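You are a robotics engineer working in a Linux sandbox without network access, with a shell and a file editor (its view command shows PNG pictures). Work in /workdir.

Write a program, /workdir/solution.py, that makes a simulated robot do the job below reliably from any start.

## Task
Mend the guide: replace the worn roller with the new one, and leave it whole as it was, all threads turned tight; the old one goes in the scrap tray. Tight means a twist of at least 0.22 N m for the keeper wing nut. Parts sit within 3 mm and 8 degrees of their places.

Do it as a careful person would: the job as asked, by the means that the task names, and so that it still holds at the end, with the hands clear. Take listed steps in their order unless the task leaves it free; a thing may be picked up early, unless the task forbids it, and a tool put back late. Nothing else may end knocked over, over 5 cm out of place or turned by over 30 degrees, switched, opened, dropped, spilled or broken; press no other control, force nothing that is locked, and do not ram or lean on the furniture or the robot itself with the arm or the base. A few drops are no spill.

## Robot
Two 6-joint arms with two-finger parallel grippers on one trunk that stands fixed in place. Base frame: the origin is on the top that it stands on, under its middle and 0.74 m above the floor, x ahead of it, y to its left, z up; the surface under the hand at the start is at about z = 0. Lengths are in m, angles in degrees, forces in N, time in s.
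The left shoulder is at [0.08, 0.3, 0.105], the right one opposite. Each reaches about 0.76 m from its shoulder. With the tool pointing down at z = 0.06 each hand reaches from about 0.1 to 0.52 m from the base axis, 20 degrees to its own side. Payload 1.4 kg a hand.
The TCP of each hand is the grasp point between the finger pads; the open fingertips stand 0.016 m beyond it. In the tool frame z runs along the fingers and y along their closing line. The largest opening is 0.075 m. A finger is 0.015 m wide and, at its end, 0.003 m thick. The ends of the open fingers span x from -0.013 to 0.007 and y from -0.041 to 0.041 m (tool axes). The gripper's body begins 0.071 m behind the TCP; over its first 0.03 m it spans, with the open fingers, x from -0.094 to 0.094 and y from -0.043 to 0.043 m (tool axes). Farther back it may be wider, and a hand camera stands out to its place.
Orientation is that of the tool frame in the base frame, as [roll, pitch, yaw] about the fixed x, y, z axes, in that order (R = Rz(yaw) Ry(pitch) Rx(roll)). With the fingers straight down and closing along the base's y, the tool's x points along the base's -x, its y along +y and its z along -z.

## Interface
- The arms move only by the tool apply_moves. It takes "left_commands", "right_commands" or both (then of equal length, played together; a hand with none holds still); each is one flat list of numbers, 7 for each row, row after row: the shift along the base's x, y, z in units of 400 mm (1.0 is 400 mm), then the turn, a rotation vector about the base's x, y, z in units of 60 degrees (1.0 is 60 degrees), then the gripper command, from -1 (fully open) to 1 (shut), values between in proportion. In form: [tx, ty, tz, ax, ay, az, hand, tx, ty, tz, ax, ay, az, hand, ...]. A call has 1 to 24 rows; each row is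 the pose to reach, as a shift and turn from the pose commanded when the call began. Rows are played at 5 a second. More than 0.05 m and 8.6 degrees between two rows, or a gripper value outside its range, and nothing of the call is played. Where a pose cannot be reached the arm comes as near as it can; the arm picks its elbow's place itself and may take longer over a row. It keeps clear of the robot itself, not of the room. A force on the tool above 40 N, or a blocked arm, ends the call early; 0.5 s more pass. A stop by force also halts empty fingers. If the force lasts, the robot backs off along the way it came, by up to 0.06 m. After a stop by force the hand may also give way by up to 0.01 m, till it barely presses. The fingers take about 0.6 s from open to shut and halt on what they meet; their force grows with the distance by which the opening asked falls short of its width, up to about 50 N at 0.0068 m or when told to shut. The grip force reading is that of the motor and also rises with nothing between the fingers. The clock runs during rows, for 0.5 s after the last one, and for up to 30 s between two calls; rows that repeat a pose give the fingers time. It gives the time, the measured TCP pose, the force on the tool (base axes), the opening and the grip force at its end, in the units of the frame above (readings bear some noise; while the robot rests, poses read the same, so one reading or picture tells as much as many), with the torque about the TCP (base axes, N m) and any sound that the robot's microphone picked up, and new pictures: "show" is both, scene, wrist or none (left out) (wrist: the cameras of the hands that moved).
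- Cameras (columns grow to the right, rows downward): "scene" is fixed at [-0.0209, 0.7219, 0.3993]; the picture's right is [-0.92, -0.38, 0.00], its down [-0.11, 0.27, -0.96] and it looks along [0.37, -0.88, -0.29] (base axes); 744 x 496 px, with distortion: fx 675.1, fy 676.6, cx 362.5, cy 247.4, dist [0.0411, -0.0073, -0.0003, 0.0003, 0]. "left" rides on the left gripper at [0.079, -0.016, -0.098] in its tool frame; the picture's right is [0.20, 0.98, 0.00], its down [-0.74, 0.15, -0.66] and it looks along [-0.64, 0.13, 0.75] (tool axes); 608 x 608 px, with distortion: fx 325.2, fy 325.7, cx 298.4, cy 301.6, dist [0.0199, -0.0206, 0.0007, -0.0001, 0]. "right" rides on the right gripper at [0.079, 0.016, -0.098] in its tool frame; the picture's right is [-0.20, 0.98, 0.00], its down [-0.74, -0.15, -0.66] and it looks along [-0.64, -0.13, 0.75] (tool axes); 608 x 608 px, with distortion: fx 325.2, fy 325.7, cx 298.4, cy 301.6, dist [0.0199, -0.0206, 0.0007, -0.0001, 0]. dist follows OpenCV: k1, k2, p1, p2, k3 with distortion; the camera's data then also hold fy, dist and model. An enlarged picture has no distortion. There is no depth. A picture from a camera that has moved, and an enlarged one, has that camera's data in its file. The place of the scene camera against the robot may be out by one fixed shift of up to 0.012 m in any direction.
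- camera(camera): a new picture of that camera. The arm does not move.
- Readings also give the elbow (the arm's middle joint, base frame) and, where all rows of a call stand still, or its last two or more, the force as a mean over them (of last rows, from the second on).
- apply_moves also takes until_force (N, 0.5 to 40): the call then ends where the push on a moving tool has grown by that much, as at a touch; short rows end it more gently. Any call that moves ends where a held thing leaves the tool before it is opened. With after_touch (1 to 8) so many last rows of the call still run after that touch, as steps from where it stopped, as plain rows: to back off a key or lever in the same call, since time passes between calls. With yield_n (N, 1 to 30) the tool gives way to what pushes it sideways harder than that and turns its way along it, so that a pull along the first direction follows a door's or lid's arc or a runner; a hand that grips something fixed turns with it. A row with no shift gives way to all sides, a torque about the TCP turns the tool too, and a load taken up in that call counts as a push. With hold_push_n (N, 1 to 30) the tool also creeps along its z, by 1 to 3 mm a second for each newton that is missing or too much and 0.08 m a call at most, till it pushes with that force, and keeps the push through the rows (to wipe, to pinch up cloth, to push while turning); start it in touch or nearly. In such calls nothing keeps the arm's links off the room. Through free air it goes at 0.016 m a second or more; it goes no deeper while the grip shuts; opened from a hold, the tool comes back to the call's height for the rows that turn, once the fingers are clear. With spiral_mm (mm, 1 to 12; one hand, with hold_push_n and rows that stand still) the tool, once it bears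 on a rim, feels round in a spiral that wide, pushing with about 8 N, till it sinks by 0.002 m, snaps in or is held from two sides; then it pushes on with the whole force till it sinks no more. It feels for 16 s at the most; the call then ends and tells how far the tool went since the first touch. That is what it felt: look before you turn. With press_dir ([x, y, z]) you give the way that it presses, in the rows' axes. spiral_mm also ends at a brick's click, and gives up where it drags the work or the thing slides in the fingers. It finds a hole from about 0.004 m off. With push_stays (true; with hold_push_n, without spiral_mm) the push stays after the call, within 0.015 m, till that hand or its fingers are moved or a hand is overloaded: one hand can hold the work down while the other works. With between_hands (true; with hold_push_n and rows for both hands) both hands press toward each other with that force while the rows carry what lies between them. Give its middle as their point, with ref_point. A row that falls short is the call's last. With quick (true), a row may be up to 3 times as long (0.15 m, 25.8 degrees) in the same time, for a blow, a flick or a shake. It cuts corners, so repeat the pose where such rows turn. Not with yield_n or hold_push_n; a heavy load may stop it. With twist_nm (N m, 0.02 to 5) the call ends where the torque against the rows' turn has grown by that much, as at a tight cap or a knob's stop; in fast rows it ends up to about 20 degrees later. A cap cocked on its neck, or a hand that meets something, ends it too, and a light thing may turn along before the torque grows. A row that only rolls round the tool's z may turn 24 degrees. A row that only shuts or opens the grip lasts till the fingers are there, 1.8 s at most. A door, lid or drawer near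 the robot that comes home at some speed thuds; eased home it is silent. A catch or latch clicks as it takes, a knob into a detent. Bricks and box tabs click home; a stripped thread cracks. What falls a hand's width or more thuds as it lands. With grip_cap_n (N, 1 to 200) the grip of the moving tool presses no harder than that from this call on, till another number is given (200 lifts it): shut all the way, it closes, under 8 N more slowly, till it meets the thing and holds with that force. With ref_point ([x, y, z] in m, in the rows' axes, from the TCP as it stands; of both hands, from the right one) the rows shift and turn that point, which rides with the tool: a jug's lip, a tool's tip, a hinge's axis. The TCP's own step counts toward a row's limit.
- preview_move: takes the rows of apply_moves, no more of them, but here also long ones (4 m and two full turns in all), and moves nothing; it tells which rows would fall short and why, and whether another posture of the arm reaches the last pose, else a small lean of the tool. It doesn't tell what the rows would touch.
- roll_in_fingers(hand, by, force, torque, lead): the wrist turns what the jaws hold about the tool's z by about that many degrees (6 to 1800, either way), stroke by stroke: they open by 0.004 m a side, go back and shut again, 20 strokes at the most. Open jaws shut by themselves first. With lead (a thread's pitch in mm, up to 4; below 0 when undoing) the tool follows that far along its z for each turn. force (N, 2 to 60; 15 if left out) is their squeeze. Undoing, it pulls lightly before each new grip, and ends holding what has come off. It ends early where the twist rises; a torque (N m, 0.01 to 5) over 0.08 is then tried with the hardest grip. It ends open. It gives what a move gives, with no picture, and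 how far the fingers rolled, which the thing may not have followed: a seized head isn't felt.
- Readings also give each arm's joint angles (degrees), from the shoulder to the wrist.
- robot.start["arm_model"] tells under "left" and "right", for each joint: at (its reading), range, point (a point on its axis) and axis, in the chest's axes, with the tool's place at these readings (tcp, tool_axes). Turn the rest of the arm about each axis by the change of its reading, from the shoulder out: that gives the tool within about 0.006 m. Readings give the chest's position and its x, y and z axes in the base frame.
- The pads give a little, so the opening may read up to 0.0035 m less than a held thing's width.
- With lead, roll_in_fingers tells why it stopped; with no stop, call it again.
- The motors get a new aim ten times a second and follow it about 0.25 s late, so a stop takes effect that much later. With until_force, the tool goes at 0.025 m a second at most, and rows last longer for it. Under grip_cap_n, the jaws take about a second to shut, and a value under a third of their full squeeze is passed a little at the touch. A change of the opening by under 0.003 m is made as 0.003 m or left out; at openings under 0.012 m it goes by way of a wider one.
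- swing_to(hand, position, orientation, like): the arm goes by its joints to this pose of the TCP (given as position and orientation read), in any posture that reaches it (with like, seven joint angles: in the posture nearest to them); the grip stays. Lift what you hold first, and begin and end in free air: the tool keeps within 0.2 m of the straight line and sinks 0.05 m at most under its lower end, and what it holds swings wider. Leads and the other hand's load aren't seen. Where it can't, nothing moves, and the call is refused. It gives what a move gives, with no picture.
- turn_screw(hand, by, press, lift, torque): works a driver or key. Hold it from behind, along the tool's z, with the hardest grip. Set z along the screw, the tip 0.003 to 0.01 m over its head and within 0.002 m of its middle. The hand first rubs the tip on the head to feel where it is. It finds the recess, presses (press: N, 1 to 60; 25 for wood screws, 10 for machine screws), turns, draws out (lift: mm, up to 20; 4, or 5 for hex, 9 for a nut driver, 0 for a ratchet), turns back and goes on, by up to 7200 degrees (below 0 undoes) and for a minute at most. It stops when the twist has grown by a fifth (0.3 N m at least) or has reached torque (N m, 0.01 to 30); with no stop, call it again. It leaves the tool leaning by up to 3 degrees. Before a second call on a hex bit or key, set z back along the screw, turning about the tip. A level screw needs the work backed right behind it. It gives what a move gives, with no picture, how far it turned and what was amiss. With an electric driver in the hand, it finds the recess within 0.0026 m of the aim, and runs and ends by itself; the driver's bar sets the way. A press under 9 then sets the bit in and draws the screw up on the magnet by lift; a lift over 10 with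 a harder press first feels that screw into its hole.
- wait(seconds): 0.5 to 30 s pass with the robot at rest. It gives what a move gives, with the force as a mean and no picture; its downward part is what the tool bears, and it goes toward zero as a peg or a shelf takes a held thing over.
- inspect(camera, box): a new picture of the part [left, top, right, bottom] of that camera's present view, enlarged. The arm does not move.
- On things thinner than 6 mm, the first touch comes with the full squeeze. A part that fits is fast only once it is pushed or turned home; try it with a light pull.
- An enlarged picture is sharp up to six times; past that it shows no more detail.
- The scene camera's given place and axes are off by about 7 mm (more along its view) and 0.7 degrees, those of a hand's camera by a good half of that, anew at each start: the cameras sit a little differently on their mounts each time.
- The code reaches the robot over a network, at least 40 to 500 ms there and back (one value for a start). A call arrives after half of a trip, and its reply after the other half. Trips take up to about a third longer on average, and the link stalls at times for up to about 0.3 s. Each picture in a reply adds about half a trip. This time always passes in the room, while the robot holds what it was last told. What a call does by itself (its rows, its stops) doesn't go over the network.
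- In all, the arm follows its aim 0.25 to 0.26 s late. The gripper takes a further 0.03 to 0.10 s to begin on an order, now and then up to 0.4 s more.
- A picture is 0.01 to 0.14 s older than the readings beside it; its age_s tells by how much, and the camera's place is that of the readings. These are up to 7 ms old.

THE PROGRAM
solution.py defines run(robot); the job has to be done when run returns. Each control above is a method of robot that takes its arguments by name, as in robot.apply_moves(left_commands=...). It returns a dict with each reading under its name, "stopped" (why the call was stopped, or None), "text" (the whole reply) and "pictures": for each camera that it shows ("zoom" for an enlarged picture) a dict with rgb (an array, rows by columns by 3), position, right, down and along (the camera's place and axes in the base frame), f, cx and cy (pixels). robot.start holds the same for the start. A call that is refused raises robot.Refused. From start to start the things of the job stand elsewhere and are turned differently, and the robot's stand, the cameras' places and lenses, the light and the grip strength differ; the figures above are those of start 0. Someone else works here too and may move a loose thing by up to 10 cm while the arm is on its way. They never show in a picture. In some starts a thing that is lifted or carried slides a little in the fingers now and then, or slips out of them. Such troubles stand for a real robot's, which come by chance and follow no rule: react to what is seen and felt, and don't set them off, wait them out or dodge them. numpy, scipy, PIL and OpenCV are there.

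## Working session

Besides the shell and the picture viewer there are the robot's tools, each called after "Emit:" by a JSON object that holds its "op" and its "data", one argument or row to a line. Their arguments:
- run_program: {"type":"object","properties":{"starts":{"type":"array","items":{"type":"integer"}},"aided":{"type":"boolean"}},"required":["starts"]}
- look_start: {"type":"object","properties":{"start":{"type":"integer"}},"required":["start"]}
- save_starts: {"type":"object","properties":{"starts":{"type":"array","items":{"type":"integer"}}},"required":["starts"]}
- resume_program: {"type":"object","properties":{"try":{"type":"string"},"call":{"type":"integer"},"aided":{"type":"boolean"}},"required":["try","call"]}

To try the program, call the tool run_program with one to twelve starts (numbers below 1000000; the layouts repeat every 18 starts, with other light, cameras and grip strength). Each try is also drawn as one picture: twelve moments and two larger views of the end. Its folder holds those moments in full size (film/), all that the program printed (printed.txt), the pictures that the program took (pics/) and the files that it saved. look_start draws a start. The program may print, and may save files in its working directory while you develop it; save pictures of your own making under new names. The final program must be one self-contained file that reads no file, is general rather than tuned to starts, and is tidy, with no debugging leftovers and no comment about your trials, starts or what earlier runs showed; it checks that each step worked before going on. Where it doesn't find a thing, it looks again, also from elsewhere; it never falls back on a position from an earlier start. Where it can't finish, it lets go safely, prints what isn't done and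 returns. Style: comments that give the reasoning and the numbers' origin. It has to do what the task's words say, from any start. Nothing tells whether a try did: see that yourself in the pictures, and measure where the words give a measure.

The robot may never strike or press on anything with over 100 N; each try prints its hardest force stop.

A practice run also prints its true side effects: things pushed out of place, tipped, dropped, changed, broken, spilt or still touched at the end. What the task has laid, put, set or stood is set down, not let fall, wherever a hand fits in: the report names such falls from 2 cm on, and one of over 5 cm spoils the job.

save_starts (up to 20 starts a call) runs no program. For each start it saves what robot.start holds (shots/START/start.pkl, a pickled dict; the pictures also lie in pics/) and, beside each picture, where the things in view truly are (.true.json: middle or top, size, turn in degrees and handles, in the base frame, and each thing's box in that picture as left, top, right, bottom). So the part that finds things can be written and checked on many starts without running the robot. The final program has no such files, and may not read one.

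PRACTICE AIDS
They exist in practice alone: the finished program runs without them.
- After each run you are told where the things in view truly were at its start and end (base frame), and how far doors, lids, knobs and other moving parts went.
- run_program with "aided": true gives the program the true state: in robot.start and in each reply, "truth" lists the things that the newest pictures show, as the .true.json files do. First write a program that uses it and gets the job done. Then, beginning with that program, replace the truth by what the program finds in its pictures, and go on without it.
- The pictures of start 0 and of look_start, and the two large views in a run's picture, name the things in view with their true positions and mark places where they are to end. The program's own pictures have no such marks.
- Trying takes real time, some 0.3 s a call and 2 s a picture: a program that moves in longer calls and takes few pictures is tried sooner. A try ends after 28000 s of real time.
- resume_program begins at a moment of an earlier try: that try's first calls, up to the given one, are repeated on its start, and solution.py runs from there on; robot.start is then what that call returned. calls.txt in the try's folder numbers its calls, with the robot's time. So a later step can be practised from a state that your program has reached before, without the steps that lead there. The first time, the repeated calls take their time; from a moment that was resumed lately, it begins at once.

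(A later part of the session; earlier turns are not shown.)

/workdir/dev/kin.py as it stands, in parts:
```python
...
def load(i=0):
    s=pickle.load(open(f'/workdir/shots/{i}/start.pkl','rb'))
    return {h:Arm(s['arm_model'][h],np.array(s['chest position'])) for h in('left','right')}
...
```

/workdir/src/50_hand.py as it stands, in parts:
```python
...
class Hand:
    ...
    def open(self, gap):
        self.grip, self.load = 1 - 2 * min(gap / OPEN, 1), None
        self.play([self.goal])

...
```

```bash
cd /workdir; cat src/60_job.py; cat dev/hooks.py dev/build.sh dev/tools.py
```

```text
# --------------------------------------------------------------------- job

LEAN = 22 * DEG  # Leaning outward, the hand reaches over the guide wherever it stands.
PITCH = 1.25 * MM  # The studs are M8.
SHOULDER = 84 * MM  # Below it a post is thicker than its stud.
SEAT = 100 * MM  # A tight nut's underside.
THREAD_TOP = 108 * MM  # Above it a nut is free, and only slides on the stud's plain end.
OVER_GUIDE = 132 * MM  # What is carried at this height clears the nuts' wings.
TRAY_SIZE = np.array([170, 110]) * MM
TRAY_FLOOR = 14 * MM


class Part:
    """width is what the fingers span, and hold the height of their ends over its underside.

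    The hand leans along the part's x axis. A part that is not round looks the same after half a turn.
    """

    def __init__(self, name, body, width, hold, weight, home, is_round=True):
        self.name, self.body, self.weight, self.home, self.is_round = name, body, weight, home, is_round
        self.width, self.hold = width * MM, hold * MM
        corners = np.concatenate([carry(T, solid.corners) for solid, T in body])
        self.height, self.radius = corners[:, 2].max(), np.hypot(*corners[:, :2].T).max()
        self.pose, self.mounted, self.in_hand = home, home is not None, None

    @property
    def position(self):
        return self.pose[:3, 3]

    def shape(self):
        return placed(self.pose, self.body)

    def surroundings(self, margin):
        middle = carry(self.pose, UP * self.height / 2)
        reach = np.array([self.radius, self.radius, self.height / 2]) + margin
        return middle + np.r_[np.diag(reach), -np.diag(reach)]

    def face(self, way):
        """Of the poses that look alike, take the one whose x axis is nearest to way."""
        x, y, _ = way @ self.pose[:3, :3]
        angle = np.arctan2(y, x)
        self.pose = self.pose @ at(yaw=angle if self.is_round else np.pi * (x < 0))


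def room(points, obstacles):
    return min((solid.clearance(carry(inverse(T), points)).min() for solid, T in obstacles), default=1.0)


class Job:
    def __init__(self, robot):
        self.left, self.right = Hand(robot, "left"), Hand(robot, "right")
        sides = (44, -44)
        across = -np.pi / 2
        self.nuts = [Part("wing nut", NUT, 18, 4.5, 0.2, at(0, y, 100, across), False) for y in sides]
        self.collars = [Part("collar", COLLAR, 22, 3, 0.15, at(0, y, 92)) for y in sides]
        self.plate = Part("keeper plate", PLATE, 28, 2.5, 1.0, at(0, 0, 84, across), False)
        self.washers = [Part("washer", WASHER, 28, 3, 0.3, at(0, y, z)) for z in (74, 22) for y in sides]
        self.rollers = [Part("roller", ROLLER, 46, 22, 0.7, at(0, y, 30)) for y in sides]
        self.new = Part("new roller", ROLLER, 46, 22, 0.7, None)
        self.parts = [*self.nuts, *self.collars, self.plate, *self.washers, *self.rollers, self.new]
        self.worn = self.washer = self.tray = None

    def steps(self):
        yield "find the guide", self.survey
        for nut in self.nuts:
            yield "unscrew a wing nut", lambda: self.remove_nut(nut)
        for part in (*self.collars, self.plate, self.washer):
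            yield f"take off a {part.name}", lambda: self.lay_aside(part)
        yield "put the worn roller in the scrap tray", self.scrap
        for part in (self.new, self.washer, self.plate, *self.collars):
            yield f"put on a {part.name}", lambda: self.put_on(part)
        for nut in self.nuts[::-1]:
            yield "screw on and tighten a wing nut", lambda: self.fasten(nut)
        yield "draw the hands back", lambda: self.withdraw(self.left)

    # ---- what stands where

    def guide(self, *without):
        return BRACKET + [piece for part in self.parts if part.mounted and part not in without
                          for piece in part.shape()]

    def obstacles(self, *without):
        loose = [piece for part in self.parts if not part.mounted and part.pose is not None
                 and part not in without for piece in part.shape()]
        return self.guide(*without) + loose + ([] if self.tray is None else placed(self.tray, TRAY))

    def lookout(self, hand, target, turn=0.0):
        """Go to where the camera has a wide view of the bench round target."""
        yaw = hand.bearing(target)
        distance = np.clip(hand.distance(target) - 0.1, 0.22, 0.36)
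        tip = np.r_[hand.foot() + distance * np.array([np.cos(yaw), np.sin(yaw)]), 0.175]
        self.travel(hand, pointing(tip, yaw + turn, 20 * DEG))

    def wake(self, hand):
        """Raise a hand from its start, learn where its fingers are, and where its aim lies."""
        T = pointing(np.r_[hand.foot() + [0.3, 0], 0.16], 0, 20 * DEG)
        hand.move(T)
        hand.shake([T] * 16, 4.5, 1)
        hand.resume()

    def survey(self):
        hand = self.left
        self.wake(hand)
        guide = self.guide()
        places = [at(x, y, 0, yaw * DEG) for x in range(240, 500, 10) for y in range(-150, 400, 10)
                  for yaw in range(0, 180, 10)]
        for target in ([0.37, 0.1], [0.37, 0.3], [0.35, -0.1]):
            self.lookout(hand, np.array(target))
            view = hand.view()
            if not hand.find_fingers(view):
                continue
            fits = [hand.fit([view], guide, T @ at(yaw=yaw), [8 * MM] * 3 + [0.04, 0.04, 0.08])
                    for T in scan(view, hand.camera(), guide, hand.shape(), places, 3) for yaw in (0, np.pi)]
            best = max(fits, key=lambda fit: fit.score)
            if best.score > 0.55:
                break
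        else:
            raise Trouble("the guide is not to be seen")
        base = inverse(pose([*best.place[:2, 3], 0], yawed(heading(best.place))))
        self.left.calibration.base, self.right.calibration.base = base, base
        hand.locate([view], guide)

        # The worn roller is the stained, darker one.
        shades = []
        for turn in (-0.5, 0.6, 0):
            self.travel(hand, pointing(np.array([-0.03, 0.02, 0.15]), hand.bearing(np.zeros(2)) + turn, LEAN))
            view = hand.view()
            if hand.locate([view], guide):
                shades.append([self.shade(hand, view, roller) for roller in self.rollers])
        if not shades:
            raise Trouble("the guide is not where it was seen")
        side = np.argmin(np.sum(shades, 0))
        self.worn, self.washer = self.rollers[side], self.washers[side]
        self.worn.name, self.new.home = "worn roller", self.worn.home

    def shade(self, hand, view, roller):
        """The brightness of a roller's wall where it faces the camera."""
        x, y, _ = carry(inverse(roller.pose), hand.camera()[:3, 3])
        points = [[roller.radius * np.cos(a), roller.radius * np.sin(a), z]
                  for a in np.arctan2(y, x) + np.linspace(-0.7, 0.7, 7) for z in spread(0, roller.height, 6 * MM)]
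        pixels = view.pixels(carry(inverse(hand.camera()) @ roller.pose, points))
        return np.median(view.sample(view.rgb, pixels[None]).min(-1))

    # ---- moving about

    def travel(self, hand, T, within=2.5 * MM):
        """To a pose, over whatever lies between."""
        start = hand.tool(hand.goal)
        obstacles = self.obstacles(hand.load)
        points = hull(hand.gap)
        if hand.load:
            points = np.r_[points, np.concatenate([carry(hand.load.in_hand @ place, solid.corners)
                                                   for solid, place in hand.load.body])]
        here, there = (min(room(carry(P, points), obstacles), 15 * MM) - 2 * MM for P in (start, T))
        for height in np.arange(0, 0.2, 0.02):
            ends = [raised(P, max(0, height - P[2, 3])) for P in (start, T)]
            way = self.arc(hand, *ends)
            if all(room(carry(P, points), obstacles) > (here if k < 2 else there if k > len(way) - 3 else 13 * MM)
                   for k, P in enumerate(way)):
                break
        way = line(start, ends[0])[:-1] + [ends[0]] * (height > start[2, 3]) + way + line(ends[1], T)
        return hand.settle(T, within, before=way)

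    def arc(self, hand, start, end):
        return line(start, end)

    def withdraw(self, hand):
        """Bring a hand to its own side, out of the other one's way."""
        self.travel(hand, hand.calibration.base @ pointing(hand.arm.points[0] * [1, 1, 0] + [0.27, 0, 0.16], 0, 20 * DEG))

    # ---- picking up

    def measure(self, hand, part, views, doubt):
        """Fit a part near where it is believed to be; doubt is in millimetres and degrees."""
        fit = hand.fit(views, part.body, part.pose, np.array(doubt) * np.repeat([MM, DEG], 3), self.obstacles(part))
        if fit.score > 0.5:
            part.pose = fit.place
        return fit.score > 0.5

    def check(self, hand, part):
        """Look closely at a part, and at the guide too when it is near."""
        views = [hand.view(part.surroundings(12 * MM))]
        if part.mounted or np.hypot(*part.position[:2]) < 0.1:
            views.insert(0, hand.view())
            hand.locate(views, self.guide(part), part.shape())
        return self.measure(hand, part, views[-1:], [1.5, 1.5, 2, 2, 2, 3] if part.mounted else [4, 4, 3, 3, 3, 6])

    def grip_for(self, hand, part):
        """A pose of the tool and an opening with which it gets round a part and touches nothing else."""
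        ahead = hand.bearing(part.position)
        if part.mounted and part.body is COLLAR:
            ahead = wrap(0 - ahead, np.pi) + ahead  # Along the plate, the fingers cannot sink beside it.
        part.face(yawed(ahead)[:, 0])
        obstacles = self.obstacles(part)
        turns = np.array([0, 15, -15, 30, -30, 50, -50, 70, -70, 90, -90] if part.is_round else [0, 180]) * DEG
        for lean, spare, turn in itertools.product((LEAN, 12 * DEG, 32 * DEG, 0), (22 * MM, 10 * MM), turns):
            T = part.pose @ pointing(UP * part.hold, turn, lean)
            if hand.reaches(T) and hand.reaches(raised(T, part.height + 5 * MM)) \
                    and room(carry(raised(T, 2.5 * MM), hull(part.width + spare)), obstacles) > 2 * MM:
                return T, part.width + spare
        raise Trouble(f"there is no way to take hold of the {part.name}")

    def take(self, hand, part):
        """Pick up a part, and lift it clear of its post or of the bench."""
        for _ in range(3):
            T, gap = self.grip_for(hand, part)
            above = (STUD_TOP - part.position[2] if part.mounted and part.body is not ROLLER else part.height) \
                - part.hold + 12 * MM
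            hand.open(gap)
            self.travel(hand, raised(T, above))
            believed = part.position
            if not self.check(hand, part):
                self.search(part)
            elif np.linalg.norm(part.position - believed) < 10 * MM:
                break
        else:
            raise Trouble(f"the {part.name} cannot be seen clearly")
        T, gap = self.grip_for(hand, part)
        hand.settle(T, 1.8 * MM, 2.6, before=line(hand.tool(hand.goal), T, 6 * MM))
        hand.open(0)
        if abs(hand.gap - part.width) > 2.5 * MM:
            raise Trouble(f"the fingers missed the {part.name}")
        self.hold(hand, part)
        self.lift(hand, part)

    def hold(self, hand, part):
        tool = hand.tool()
        part.face(-tool[:3, 0])
        part.in_hand = inverse(tool) @ part.pose
        part.in_hand[1, 3] -= carry(part.in_hand, UP * part.hold)[1]
        hand.load = part

    def lift(self, hand, part):
        rise = (STUD_TOP + 8 * MM - part.position[2]) if part.mounted else 15 * MM
        part.mounted = False
        start = hand.tool(hand.goal)
        hand.shake(line(start, raised(start, rise), 4 * MM))

    def search(self, part):
        raise Trouble(f"the {part.name} is lost")

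    # ---- setting down

    def free_spot(self, part, hands, near):
        """A place on the board, near a point, which these hands reach and where they have room."""
        obstacles = self.obstacles(part)
        spots = [np.array([x, y, BOARD]) for x in np.arange(-0.135, 0.06, 0.015) for y in np.arange(-0.36, 0.37, 0.015)]
        spots = [p for p in spots if all(0.22 < hand.distance(p) < 0.45 for hand in hands)]
        for p in sorted(spots, key=lambda p: np.linalg.norm(p[:2] - near) + 2 * max(
                0, max(hand.distance(p) for hand in hands) - 0.34)):
            place = pose(p, yawed(hands[0].bearing(p)))
            corners = np.concatenate([carry(place @ T, solid.corners) for solid, T in part.body])
            if corners[:, 0].min() > -0.165 and room(corners, obstacles) > 38 * MM and all(room(carry(
                    pointing(p + UP * part.hold, hand.bearing(p), LEAN), hull(OPEN)), obstacles) > 20 * MM
                    for hand in hands):
                return place
        raise Trouble(f"there is no free place for the {part.name}")

    def set_down(self, hand, place):
        """Lower what a hand holds till it rests at a place, let go and rise."""
        part = hand.load
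        self.travel(hand, raised(place, 18 * MM) @ inverse(part.in_hand), 4 * MM)
        self.check_load(hand)
        T = place @ inverse(part.in_hand)
        hand.shake(line(hand.tool(hand.goal), T, 3 * MM) + [T] * 4, 2, 1.3, -1.0)
        part.pose = pose([*(hand.tool() @ part.in_hand)[:2, 3], place[2, 3]], place[:3, :3])
        self.let_go(hand, part.height - part.hold + 12 * MM)

    def check_load(self, hand, views=None):
        """See how a part sits in the fingers, where it may have slid."""
        part = hand.load
        part.pose = hand.tool() @ part.in_hand
        views = views or [hand.view(part.surroundings(10 * MM))]
        part.pose = hand.tool() @ part.in_hand
        seen = self.measure(hand, part, views[-1:], [2.5, 2.5, 2.5, 4, 4, 3])
        part.face(-hand.tool()[:3, 0])
        part.in_hand = inverse(hand.tool()) @ part.pose
        return seen

    def let_go(self, hand, rise):
        part, T = hand.load, hand.tool()
        hand.goal = hand.q
        hand.open(part.width + 16 * MM)
        hand.shake(line(T, raised(T, rise), 6 * MM))

    def lay_aside(self, part):
        if self.left.load is not part:
            self.take(self.left, part)
        self.set_down(self.left, self.free_spot(part, [self.left], np.array([-0.02, 0.2])))

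    # ---- the rollers

    def scrap(self):
        left, right = self.left, self.right
        self.withdraw(left)
        self.wake(right)
        raise Trouble("not written yet")

    # ---- onto the posts

    def thread_on(self, hand, place):
        """Lower what a hand holds over its stud or studs, down to place."""
        part = hand.load
        ledges = [z for z in (STUD_TOP, SHOULDER) if z > place[2, 3] + 2 * MM]

        def tool_at(z):
            return raised(place, z - place[2, 3]) @ inverse(part.in_hand)

        self.travel(hand, tool_at(STUD_TOP + 8 * MM))
        for attempt in range(6):
            part.pose = hand.tool() @ part.in_hand
            views = [hand.view(), hand.view(np.r_[part.surroundings(5 * MM), part.surroundings(5 * MM) - 25 * MM * UP])]
            hand.locate(views, self.guide(), part.shape())
            self.check_load(hand, views)
            hand.settle(tool_at(STUD_TOP + 4 * MM), 1.2 * MM, 3.5)
            for ledge in ledges:
                T = tool_at(max(ledge - 5 * MM, place[2, 3]))
                hand.shake(line(hand.tool(hand.goal), T, 2.5 * MM) + [T] * 4, 2, 2)
                if hand.miss(T)[2] > 2 * MM:
                    hand.shake([T] * 10, 3, 1.5, -1.5)
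                if hand.miss(T)[2] > 2.5 * MM:
                    break
            else:
                T = tool_at(place[2, 3])
                hand.shake(line(hand.tool(hand.goal), T, 3 * MM) + [T] * 4, 2, 1.3, -1.5)
                if hand.miss(T)[2] < 2.5 * MM:
                    part.pose, part.mounted = place, True
                    return
            hand.shake(line(hand.tool(), tool_at(STUD_TOP + 8 * MM), 4 * MM))
            hand.settle(tool_at(STUD_TOP + 8 * MM))
        raise Trouble(f"the {part.name} does not go on")

    def put_on(self, part):
        hand = self.left
        self.take(hand, part)
        part.pose = part.home
        ahead = hand.bearing(part.position)
        part.face(yawed(wrap(-ahead, np.pi) + ahead if part.body is COLLAR else ahead)[:, 0])
        self.thread_on(hand, part.pose)
        self.let_go(hand, STUD_TOP + 8 * MM - part.position[2] - part.hold)
        self.check(hand, part)

    # ---- the nuts

    def wrench(self, nut, yaw, slant):
        """The tool round a nut's hub, with the wings along yaw.

        Leaning by 12 degrees in its own frame, the tool has the wrist right over the stud, so
        that a stroke moves the three light joints alone. slant tips the whole stroke outward.
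        """
        ahead, hub = self.left.bearing(nut.position), np.r_[nut.home[:2, 3], nut.position[2] + 8 * MM]
        return turned(pointing(hub + UP * (nut.hold - 8 * MM), yaw, 12 * DEG), -slant * yawed(ahead)[:, 1], hub)

    def slant_for(self, nut):
        """The least slant with which both ends of a half turn are in reach."""
        ahead = self.left.bearing(nut.position)
        for slant in np.arange(0, 13) * DEG:
            if all(self.left.reaches(raised(self.wrench(nut, ahead + end, slant), THREAD_TOP - nut.position[2]))
                   for end in (-np.pi / 2, np.pi / 2)):
                return slant
        raise Trouble("a wing nut is out of reach")

    def sweep(self, nut, first, last, slant, step):
        count = 1 + int(abs(last - first) / step)
        return [self.wrench(nut, yaw, slant) for yaw in np.linspace(first, last, count + 1)[1:]]

    def see_nut(self, nut, doubt):
        """Measure a nut's height and turn on its stud."""
        hand = self.left
        views = [hand.view(), hand.view(nut.surroundings(6 * MM))]
        hand.locate(views, self.guide(nut), nut.shape())
        believed = nut.pose
        for turn in (0, 1, -1):
            nut.pose = believed @ at(yaw=turn * 60 * DEG)
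            fit = hand.fit(views[1:], NUT, nut.pose, [0.7 * MM, 0.7 * MM, doubt, 0.03, 0.03, 0.3], self.obstacles(nut))
            if fit.score > 0.58:
                nut.pose = pose([*nut.home[:2, 3], fit.place[2, 3]], yawed(heading(fit.place)))
                return True
        nut.pose = believed
        return False

    def ready(self, nut, way, slant, before=()):
        """Bring the open fingers round a nut's hub, as far against way as its wings allow."""
        hand = self.left
        ahead = hand.bearing(nut.position)
        for look in (True, False):
            yaw = ahead + way * (wrap(way * (heading(nut.pose) - ahead) + 20 * DEG, np.pi) - 20 * DEG)
            yaw = ahead + way * max(way * (yaw - ahead), -92 * DEG)
            tool = hand.tool(hand.goal)
            now = ahead + wrap(np.arctan2(-tool[0, 1], tool[1, 1]) - ahead)
            T = self.wrench(nut, yaw, slant)
            if look or abs(yaw - now) > 10 * DEG or np.linalg.norm(hand.miss(T)) > 2.5 * MM:
                hand.settle(T, 2.5 * MM, 3.3, before=[tool] + self.sweep(nut, now, yaw, slant, 21 * DEG))
            if look:
                self.see_nut(nut, 1 * MM)
        return yaw

    def turn(self, nut, first, last, slant, step=21 * DEG, **options):
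        """Pinch the hub lightly, so that it can rock between the pads, and turn it."""
        hand = self.left
        hand.grip = 1 - 2 * (nut.width - 2.2 * MM) / OPEN
        done = hand.play([hand.goal] + hand.joints(self.sweep(nut, first, last, slant, step)), **options)
        tool = hand.tool()
        reached = last + wrap(np.arctan2(-tool[0, 1], tool[1, 1]) - last)
        if abs(hand.gap - nut.width) < 2.5 * MM:
            height = np.clip(nut.position[2] + PITCH * (reached - first) / (2 * np.pi), SEAT, THREAD_TOP)
            nut.pose = pose([*nut.home[:2, 3], height], yawed(reached))
        return done

    def comes_off(self, nut):
        """Pull lightly on a pinched nut."""
        hand = self.left
        T, start = hand.tool(hand.goal), hand.tool()
        hand.shake([T] * 6, 2, 2, 2.0)
        if hand.miss(start)[2] > 2.5 * MM:
            return True
        hand.shake([T] * 2)
        return False

    def approach(self, nut, slant):
        hand = self.left
        ahead = hand.bearing(nut.position)
        T = self.wrench(nut, ahead + wrap(heading(nut.pose) - ahead, np.pi), slant)
        hand.open(62 * MM)
        self.travel(hand, shifted(self.wrench(nut, ahead, slant + 10 * DEG), UP * 28 * MM))
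        if not self.see_nut(nut, 2 * MM):
            raise Trouble("a wing nut is not on its stud")
        hand.shake(line(hand.tool(hand.goal), self.wrench(nut, ahead, slant), 5 * MM))

    def remove_nut(self, nut):
        hand, slant = self.left, self.slant_for(nut)
        ahead = hand.bearing(nut.position)
        self.approach(nut, slant)
        for _ in range(24):
            yaw = self.ready(nut, 1, slant)
            if nut.position[2] > THREAD_TOP - 0.45 * MM and yaw < ahead - 30 * DEG:
                self.turn(nut, yaw, ahead, slant)
                yaw = ahead
                if self.comes_off(nut):
                    break
            self.turn(nut, yaw, ahead + 92 * DEG, slant)
            hand.grip = 1 - 2 * 62 * MM / OPEN
        else:
            raise Trouble("a wing nut does not come off")
        nut.pose = raised(nut.pose, hand.miss(hand.tool(hand.goal))[2] * 0)
        hand.open(0)
        nut.pose = self.wrench(nut, ahead, slant)
        nut.pose = pose([*nut.home[:2, 3], THREAD_TOP], yawed(ahead))
        nut.in_hand = inverse(self.wrench(nut, ahead, slant)) @ nut.pose
        hand.load = nut
        self.lift(hand, nut)
        self.lay_aside(nut)

    def fasten(self, nut):
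        raise Trouble("not written yet")


def run(robot):
    job = Job(robot)
    for name, step in job.steps():
        step()


# ---- dev only
import pickle, time
LOG = open('log.txt', 'w'); TIMES = open('times.txt', 'w')
np.set_printoptions(precision=1, suppress=True, linewidth=200)
def log(*a):
    print(*a, file=LOG, flush=True)
def dump(name, obj):
    pickle.dump(obj, open(name + '.pkl', 'wb'))
def tw(v):
    return '[%s | %s]' % (' '.join('%.1f' % x for x in v[:3] / MM), ' '.join('%.1f' % x for x in v[3:] / DEG))
def ps(T):
    return '(%s yaw %.1f tilt %.1f)' % (' '.join('%.1f' % x for x in T[:3, 3] / MM), heading(T) / DEG, tilt(T) / DEG)
class Spy:
    def __init__(s, robot):
        s.r = robot; s.Refused = robot.Refused; s.start = robot.start; s.last = robot.start; s.n = 0; s.truth = robot.start.get('truth')
        s.moved = robot.start
    def __getattr__(s, k):
        f = getattr(s.r, k)
        def g(**kw):
            t0 = time.time(); r = f(**kw); s.n += 1; s.last = r
            print(s.n, k, '%.1f %.2f' % (t0 % 10000, time.time() - t0), r.get('clock'), file=TIMES, flush=True)
            if r.get('truth'): s.truth = r['truth']
            if 'clock' in r: s.moved = r
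            extra = [l for l in r['text'].split('\n') if l.strip() and not l.startswith(('left_', 'right_', 'clock', 'chest')) and 'joints allow' not in l and k not in ('camera', 'inspect')]
            if extra or r['stopped']: log('   ! call', s.n, r['stopped'], extra)
            return r
        return g
    def things(s, name):
        t = s.truth['things'] if isinstance(s.truth, dict) else s.truth
        return [x for x in t if x['name'] == name]
    def feel(s, h='left'):
        r = s.moved
        return '#%d t %.0f F %s M %s gap %.1f gf %.0f' % (s.n, r['clock'], r[h + '_force'], r[h + '_moment'], r[h + '_finger_gap'] * 1e3, r[h + '_finger_force'])
def overlay(name, view, bodies, others=()):
    im = np.ascontiguousarray(view.rgb[:, :, ::-1])
    for body, col in zip(bodies, [(0, 255, 0), (255, 0, 255), (255, 255, 0), (0, 0, 255)]):
        P, T = visible_edges(body, others); P = P[view.inside(P)]
        for u in view.pixels(P): cv2.circle(im, tuple(int(round(x * 16)) for x in u), 8, col, -1, cv2.LINE_AA, 4)
    cv2.imwrite(name + '.jpg', im)
#!/bin/bash
# build.sh [experiment.py]: src + hooks + experiment -> solution.py
cd /workdir
if [ -z "$1" ]; then cat src/*.py > solution.py; else cat src/*.py dev/hooks.py "$@" > solution.py; fi
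python3 -m py_compile solution.py
import sys,glob,pickle
for f in sorted(glob.glob('/workdir/src/*.py')): exec(compile(open(f).read(),f,'exec'))
np.set_printoptions(precision=2,suppress=True,linewidth=170)
def draw(view,body,others=(),im=None,col=(0,255,0),k=1):
    P,T=visible_edges(body,others); P=P[view.inside(P)]
    if im is None: im=cv2.resize(view.rgb[:,:,::-1],None,fx=k,fy=k,interpolation=cv2.INTER_CUBIC)
    for u in view.pixels(P): cv2.circle(im,tuple(int(round(x*16)) for x in (u+.5)*k-.5),10,col,-1,cv2.LINE_AA,4)
    return im
def campose(pic): return pose(pic['position'],Rotation.from_matrix(np.c_[pic['right'],pic['down'],pic['along']]).as_matrix())
def tile(ims,cols):
    ims=list(ims)
    while len(ims)%cols: ims.append(np.zeros_like(ims[0]))
    return np.vstack([np.hstack(ims[i:i+cols]) for i in range(0,len(ims),cols)])
```

View /workdir/start0/pics/000_scene.png

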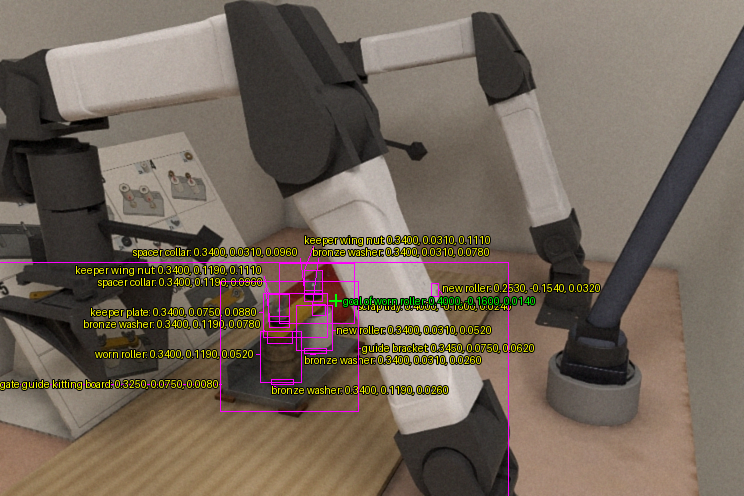

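```bash
cd /workdir; ls runs; ls runs/010_start0 runs/010_start0/pics | head -60; cat shots/0/pics/000_scene.true.json | head -c 3000; cat dev/x2.py dev/x_common.py
```

```text
002_start6
003_start11
004_start6
005_start1
005_start10
005_start6
006_start15
007_start1
008_start15
009_start0
010_start0
010_start1
011_start0
011_start1
011_start2
011_start3
011_start4
011_start5
011_start6
011_start7
011_start8
011_start9
runs/010_start0:
calls.txt
film
film.png
log.txt
n017.jpg
n031.jpg
n044.jpg
n057.jpg
n071.jpg
n108.jpg
n142.jpg
n179.jpg
n216.jpg
n252.jpg
pics
printed.txt
solution.py
state.pkl
times.txt

runs/010_start0/pics:
000_left.json
000_left.png
000_right.json
000_right.png
000_scene.json
000_scene.png
007_left.json
007_left.png
008_left.json
008_left.png
012_left.json
012_left.png
019_left.json
019_left.png
021_left.json
021_left.png
022_zoom.json
022_zoom.png
041_left.json
041_left.png
042_zoom.json
042_zoom.png
058_left.json
058_left.png
059_zoom.json
059_zoom.png
075_left.json
075_left.png
076_zoom.json
076_zoom.png
093_left.json
093_left.png
094_zoom.json
094_zoom.png
137_left.json
137_left.png
138_zoom.json
138_zoom.png
{"time_s": 0.0, "things": [{"name": "bronze washer", "centre": [0.34, 0.119, 0.026], "size": [0.028, 0.028, 0.008], "yaw": -90.0, "tilt": 0, "foot_top_z": [0.022, 0.03], "box": [271, 379, 293, 384]}, {"name": "bronze washer", "centre": [0.34, 0.031, 0.026], "size": [0.028, 0.028, 0.008], "yaw": -90.0, "tilt": 0, "foot_top_z": [0.022, 0.03], "box": [304, 348, 326, 353]}, {"name": "bronze washer", "centre": [0.34, 0.119, 0.078], "size": [0.028, 0.028, 0.008], "yaw": -90.0, "tilt": 0, "foot_top_z": [0.074, 0.082], "box": [267, 331, 292, 343]}, {"name": "bronze washer", "centre": [0.34, 0.031, 0.078], "size": [0.028, 0.028, 0.008], "yaw": -90.0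, "tilt": 0, "foot_top_z": [0.074, 0.082], "box": [312, 304, 325, 315]}, {"name": "new roller", "centre": [0.253, -0.154, 0.032], "size": [0.047, 0.047, 0.044], "yaw": -54.0, "tilt": 0, "foot_top_z": [0.01, 0.054], "box": [431, 283, 438, 296]}, {"name": "new roller", "centre": [0.34, 0.031, 0.052], "size": [0.047, 0.047, 0.044], "yaw": -90.0, "tilt": 0, "foot_top_z": [0.03, 0.074], "box": [296, 305, 332, 350]}, {"name": "keeper plate", "centre": [0.34, 0.075, 0.088], "size": [0.124, 0.028, 0.008], "yaw": -90.0, "tilt": 0, "foot_top_z": [0.084, 0.092], "box": [263, 293, 327, 337]}, {"name": "spacer collar", "centre": [0.34, 0.119, 0.096], "size": [0.023, 0.023, 0.008], "yaw": -90.0, "tilt": 0, "foot_top_z": [0.092, 0.1], "box": [269, 316, 289, 327]}, {"name": "spacer collar", "centre": [0.34, 0.031, 0.096], "size": [0.023, 0.023, 0.008], "yaw": -90.0, "tilt": 0, "foot_top_z": [0.092, 0.1], "box": [304, 290, 322, 301]}, {"name": "keeper wing nut", "centre": [0.34, 0.119, 0.111], "size": [0.04, 0.019, 0.022], "yaw": -90.0, "tilt": 0, "foot_top_z": [0.1, 0.122], "box": [268, 294, 289, 321]}, {"name": "keeper wing nut", "centre": [0.34, 0.031, 0.111], "size": [0.04, 0.019, 0.022], "yaw": -90.0, "tilt": 0, "foot_top_z": [0.1, 0.122], "box": [304, 270, 322, 294]}, {"name": "worn roller", "centre": [0.34, 0.119, 0.052], "size": [0.047, 0.047, 0.044], "yaw": -90.0, "tilt": 0, "foot_top_z": [0.03, 0.074], "box": [260, 331, 301, 382]}, {"name": "guide scrap", "top": [0.4, -0.16, 0.014], "size": [0.164, 0.104], "yaw": -90.0}, {"name": "scrap tray", "centre": [0.4, -0.16, 0.024], "size": [0.17, 0.11, 0.028], "yaw": -90.0, "tilt": 0, "foot_top_z": [0.01, 0.038], "box": [279, 263, 354, 323]}, {"name": "guide bracket", "centre": [0.345, 0.075, 0.062], "size": [0.18, 0.094, 0.103], "yaw":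 -90.0, "tilt": 0, "foot_top_z": [0.01, 0.113], "box": [220, 281, 358, 411]}, {"name": "gate guide kitting board", "centre": [0.325, 0.075, 0.008], "size": [0.86, 0.32, 0.016], "yaw": -90.0, "tilt": 0, "foot_top_z": [0.0, 0.016], "box": [-19, 262, 508, 508]}]}
def ff(qs,k=1.0):
    qs=np.array(qs); dq=np.gradient(qs,axis=0)
    return list(qs+k*FRICTION*np.clip(dq/(0.15*DEG),-1,1))
def run(robot):
    R=Spy(robot); H=survey(R); GU=guide()
    post=np.array([0,-POST_Y,0]); az=H.bearing(post); lean=20*DEG
    for p,yaw,l in (([0,0,.16],az-.5,20),([0,-.044,.145],az+.6,25)):
        T=pointing(np.array(p),yaw,l*DEG); H.move(T); H.settle(T); log('miss',tw(twist(T,H.tool()))); relocate(H,GU)
    GU=guide(np.pi/2,None)
    S=dict(z=.1,a=np.pi/2)
    def measure(tag):
        v=H.view(); H.locate(v,GU); back=inverse(H.camera())
        vz=H.view(carry(back,post+np.array(list(itertools.product((-.02,.02),(-.02,.02),(.09,.135))))))
        fs=[Fit([vz],NUT,back@pose(post+UP*S['z'],yawed(S['a']+d)),back@pose(post+UP*.11),[.7*MM,.7*MM,2*MM,.02,.02,.3],H.shape()) for d in(0,np.pi/3,-np.pi/3)]
        f=max(fs,key=lambda f:f.score); W=inverse(back)@f.pose
        n=min(R.things('keeper wing nut'),key=lambda x:x['centre'][1])
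        log(tag,'nut',ps(W),['%.2f'%f.score for f in fs],'truth',n['foot_top_z'],n['yaw'],n['tilt'],n['centre'])
        overlay('n%03d'%R.n,vz,[placed(f.pose,NUT)],H.shape())
        S['z']=W[2,3]; S['a']=heading(W)
        if abs(S['z']-n['foot_top_z'][0])>.002: S['z']=n['foot_top_z'][0]; S['a']=n['yaw']*DEG
    def stroke(way,force=20,lift=0):
        first=az-way*60*DEG; y0=first+way*((way*(S['a']-first))%(np.pi/2)); y1=az+way*45*DEG
        p=post+UP*(S['z']+.0035)
        H.play(ff(H.joints([pointing(p,y,lean) for y in np.linspace(S.get('y',y0),y0,14)])))
        T=pointing(p,y0,lean); H.settle(T); log(' miss',tw(twist(T,H.tool())))
        H.shut(force); log(' shut',R.feel(),tw(twist(T,H.tool())))
        P=[pointing(p+UP*(y-y0)/2/np.pi*.00125,y,lean) for y in np.linspace(y0,y1,14)]
        H.play(ff(H.joints(P))); log(' turn %.0f'%((y1-y0)/DEG),R.feel(),tw(twist(P[-1],H.tool())))
        S['a']+=y1-y0; S['z']+=(y1-y0)/2/np.pi*.00125; S['y']=y1
        if lift:
            H.shake([P[-1]]*6,force=UP*lift); e=twist(P[-1],H.tool()); log(' pull',R.feel(),tw(e),'z %.2f'%(S['z']/MM))
            if e[2]>.004: return True
            H.shake([P[-1]]*2)
        H.open(60*MM)
    def spin(turns,n,rad,k,dz):
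        a0=S['a']+np.pi/2
        def P(a,up=0): return pointing(post+np.array([rad*np.cos(a),rad*np.sin(a),S['z']+dz+up+(a-a0)/2/np.pi*.00125]),az,lean)
        H.move(P(a0,.025)); H.shut(50); H.settle(P(a0,.02)); H.shake(line(P(a0,.02),P(a0),5*MM)); log(' down',tw(twist(P(a0),H.tool())))
        A=a0+np.arange(1,turns*n+1)*2*np.pi/n
        qs=ff(H.joints([P(a) for a in A]),k)
        for i in range(0,len(qs),24):
            H.play(qs[i:i+24]); log(' spin',R.feel(),tw(twist(P(A[i:i+24][-1]),H.tool())))
        H.shake(line(P(A[-1]),P(A[-1],.025),6*MM)); H.open(60*MM)
        S['z']+=(turns-.2)*.00125; S['a']=A[-1]+.4; S.pop('y',None)
        T=pointing(post+UP*.14,az,lean); H.settle(T)
    H.open(60*MM); measure('start')
    first=az-60*DEG; y0=first+((S['a']-first)%(np.pi/2)); T=pointing(post+UP*.13,y0,lean); H.move(T); H.settle(T); H.shake(line(T,raised(T,-.0265),5*MM))
    stroke(1,50); measure('broken')
    for par in ((2,12,.017,1,.009),(3,8,.018,1,.009),(2,12,.017,0,.011)):
        spin(*par); measure(str(par))
    first=az-60*DEG; y0=first+((S['a']-first)%(np.pi/2)); T=pointing(post+UP*.14,y0,lean); H.move(T); H.settle(T); H.shake(line(T,pointing(post+UP*(S['z']+.0035),y0,lean),5*MM))
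    for k in range(24):
        if stroke(1,20,2.5): break
        if k%4==3: measure('stroke')
    v=H.view(); dump('state',(H.calibration,H.in_camera,H.mount,H.q,H.goal,H.aim,S,R.n))
    log(R.things('keeper wing nut'))

def stack(y, nut=np.pi/2, nz=100):
    b = placed(at(0,y,22),WASHER)+placed(at(0,y,30),ROLLER)+placed(at(0,y,74),WASHER)+placed(at(0,y,92),COLLAR)
    return b + (placed(at(0,y,nz,nut),NUT) if nut is not None else [])
def guide(n1=np.pi/2,n2=np.pi/2):
    return list(BRACKET)+placed(at(0,0,84,0),PLATE)+stack(44,n1)+stack(-44,n2)
def tipof(T): return carry(T,TIP)
def survey(R):
    H = Hand(R,'left')
    p = np.array([.30,.2,.2])
    H.move(pointing(np.array([.37,.29,.17]),0,20*DEG), pointing(p,-25*DEG,20*DEG)); H.settle(pointing(p,-25*DEG,20*DEG))
    log('fingers',H.find_fingers(),tw(twist(np.eye(4),H.mount@H.in_camera)))
    v=H.view(); cam=H.camera(); GU=guide()
    places=[at(x,y,0,a) for x in range(250,480,10) for y in range(-100,300,10) for a in np.arange(0,360,10)*DEG]
    fits=[Fit([v],GU,inverse(cam)@T@at(yaw=a),inverse(cam)@T@at(z=90),[8*MM]*3+[.04,.04,.08],H.shape()) for T in scan(v,cam,GU,H.shape(),places,2) for a in(0,np.pi)]
    f=max(fits,key=lambda f:f.score); W=cam@f.pose; log('guide',[round(f.score,2) for f in fits],ps(W))
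    H.calibration.base=inverse(pose([*W[:2,3],0],yawed(heading(W))))
    H.calibration.covariance+=np.diag(np.r_[(20*MM)**2,(20*MM)**2,0,0,0,(3*DEG)**2,np.zeros(18)])
    log(H.locate(v,GU).score)
    return H
def relocate(H,body,tag=''):
    v=H.view(); a=H.tool(); f=H.locate(v,body); log(tag,'locate %.2f'%f.score,tw(twist(a,H.tool()))); return v
```

```bash
cd /workdir; cat runs/010_start0/printed.txt | head -30; head -30 runs/010_start0/log.txt | cut -c1-260; python3 - <<'E'
import pickle
s=pickle.load(open('shots/0/start.pkl','rb'))
print(s['arm_model']['left']['range'], s.keys())
E
```

```text
Traceback (most recent call last):
  File "solution.py", line 847, in run
    v=H.view(); dump('state',(H.calibration,H.in_camera,H.mount,H.q,H.goal,H.aim,S,R.n))
                ~~~~^^^^^^^^^^^^^^^^^^^^^^^^^^^^^^^^^^^^^^^^^^^^^^^^^^^^^^^^^^^^^^^^^^^^
  File "solution.py", line 738, in dump
    pickle.dump(obj, open(name + '.pkl', 'wb'))
    ~~~~~~~~~~~^^^^^^^^^^^^^^^^^^^^^^^^^^^^^^^^
_pickle.PicklingError: Can't pickle <class '<run_path>.Calibration'>: import of module '<run_path>' failed
fingers True [-9.0 -1.5 0.3 | -0.2 -0.5 -0.0]
guide [np.float64(0.64), np.float64(0.58), np.float64(0.39), np.float64(0.57)] (348.8 74.0 2.3 yaw 3.7 tilt 1.0)
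0.6430834698853379
miss [0.1 0.2 0.1 | 0.2 0.1 -0.0]
 locate 0.67 [8.3 2.7 -0.5 | -0.1 0.0 0.1]
miss [-0.1 0.1 0.0 | 0.0 0.1 -0.0]
 locate 0.73 [1.4 2.7 -1.1 | 1.0 0.0 -0.0]
start nut (-0.3 -43.9 100.4 yaw 90.1 tilt 0.1) ['0.76', '0.76', '0.76'] truth [0.1, 0.122] -90.0 0 [0.34, 0.031, 0.111]
 miss [0.1 0.0 0.6 | -0.1 -0.1 0.0]
 shut #27 t 63 F [0.4, -0.1, -0.1] M [0.03, 0.06, 0.02] gap 17.5 gf 50 [-1.5 0.1 0.5 | -0.2 0.3 -0.1]
 turn 89 #28 t 66 F [-1.0, 3.0, 0.0] M [-0.15, 0.16, -0.02] gap 17.5 gf 51 [-2.0 -1.3 0.7 | 0.5 0.7 -1.7]
broken nut (-0.7 -43.9 100.8 yaw 178.4 tilt 0.1) ['0.74', '0.75', '0.74'] truth [0.1, 0.122] -2.0 0 [0.34, 0.031, 0.111]
 down [-2.0 1.7 -0.5 | 0.4 0.3 -0.1]
 spin #38 t 88 F [-3.1, 3.7, 2.0] M [0.05, -0.03, 0.05] gap 0.0 gf 34 [-5.7 16.0 3.2 | 2.8 0.7 0.5]
(2, 12, 0.017, 1, 0.009) nut (-0.3 -43.5 100.9 yaw 11.8 tilt 0.3) ['0.76', '0.76', '0.76'] truth [0.1, 0.122] 12.0 0 [0.34, 0.031, 0.111]
 down [-2.9 2.9 -1.6 | 0.3 0.4 -0.1]
 spin #51 t 117 F [1.5, -2.1, 1.5] M [-0.02, 0.02, -0.03] gap 0.0 gf 38 [-3.6 -5.9 1.0 | -1.3 0.4 -0.1]
(3, 8, 0.018, 1, 0.009) nut (-0.2 -43.6 101.0 yaw 88.4 tilt 0.3) ['0.78', '0.77', '0.78'] truth [0.101, 0.123] 88.0 0 [0.34, 0.031, 0.112]
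 down [-1.6 2.1 1.0 | 0.2 0.4 -0.1]
 spin #64 t 145 F [1.7, 1.5, -1.1] M [-0.03, -0.07, -0.03] gap 0.0 gf 38 [9.3 5.8 0.7 | 0.9 -1.5 0.1]
(2, 12, 0.017, 0, 0.011) nut (-0.3 -43.4 101.2 yaw 158.5 tilt 0.3) ['0.71', '0.34', '0.71'] truth [0.101, 0.123] 159.0 0 [0.34, 0.031, 0.112]
 miss [-0.4 0.1 0.5 | -0.1 0.0 -0.1]
 shut #80 t 183 F [0.1, -1.3, 0.5] M [0.03, 0.03, -0.01] gap 17.8 gf 19 [-0.5 -0.6 0.7 | -0.2 -0.1 -0.1]
 turn 21 #81 t 187 F [-1.8, 2.4, 0.0] M [0.1, 0.0, -0.09] gap 17.8 gf 18 [-1.0 -0.9 0.3 | -0.1 0.3 -0.7]
 pull #82 t 189 F [-0.3, -0.1, -0.3] M [0.02, 0.03, 0.01] gap 17.8 gf 19 [-0.3 -0.1 1.1 | -0.3 -0.4 -0.1] z 101.32
 miss [-0.2 0.0 -0.6 | 0.0 0.0 -0.0]
 shut #88 t 202 F [0.5, -0.6, 0.8] M [0.06, 0.04, 0.02] gap 39.6 gf 18 [-1.4 -0.1 -0.7 | 0.0 0.2 -0.1]
 turn 90 #89 t 206 F [-1.5, 2.2, -0.9] M [-0.13, 0.03, -0.07] gap 39.6 gf 18 [-2.2 -1.0 -0.7 | 0.6 0.7 -1.5]
 pull #90 t 208 F [0.7, -0.8, 0.2] M [0.08, 0.02, 0.0] gap 39.6 gf 18 [-1.0 -0.0 0.3 | 0.4 0.3 -0.0] z 101.63
 miss [0.1 -0.0 -0.0 | 0.0 0.0 0.1]
[[-148.0, 173.0], [-88.0, 118.0], [0.0, 0.0], [2.0, 175.0], [-88.0, 88.0], [2.0, 178.0], [-118.0, 118.0]] dict_keys(['stopped', 'text', 'clock', 'left_position', 'left_orientation', 'left_force', 'left_moment', 'left_finger_gap', 'left_finger_force', 'left_joint angles', 'left_elbow', 'right_position', 'right_orientation', 'right_force', 'right_moment', 'right_finger_gap', 'right_finger_force', 'right_joint angles', 'right_elbow', 'chest position', 'chest axes', 'pictures', 'arm_model'])
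```

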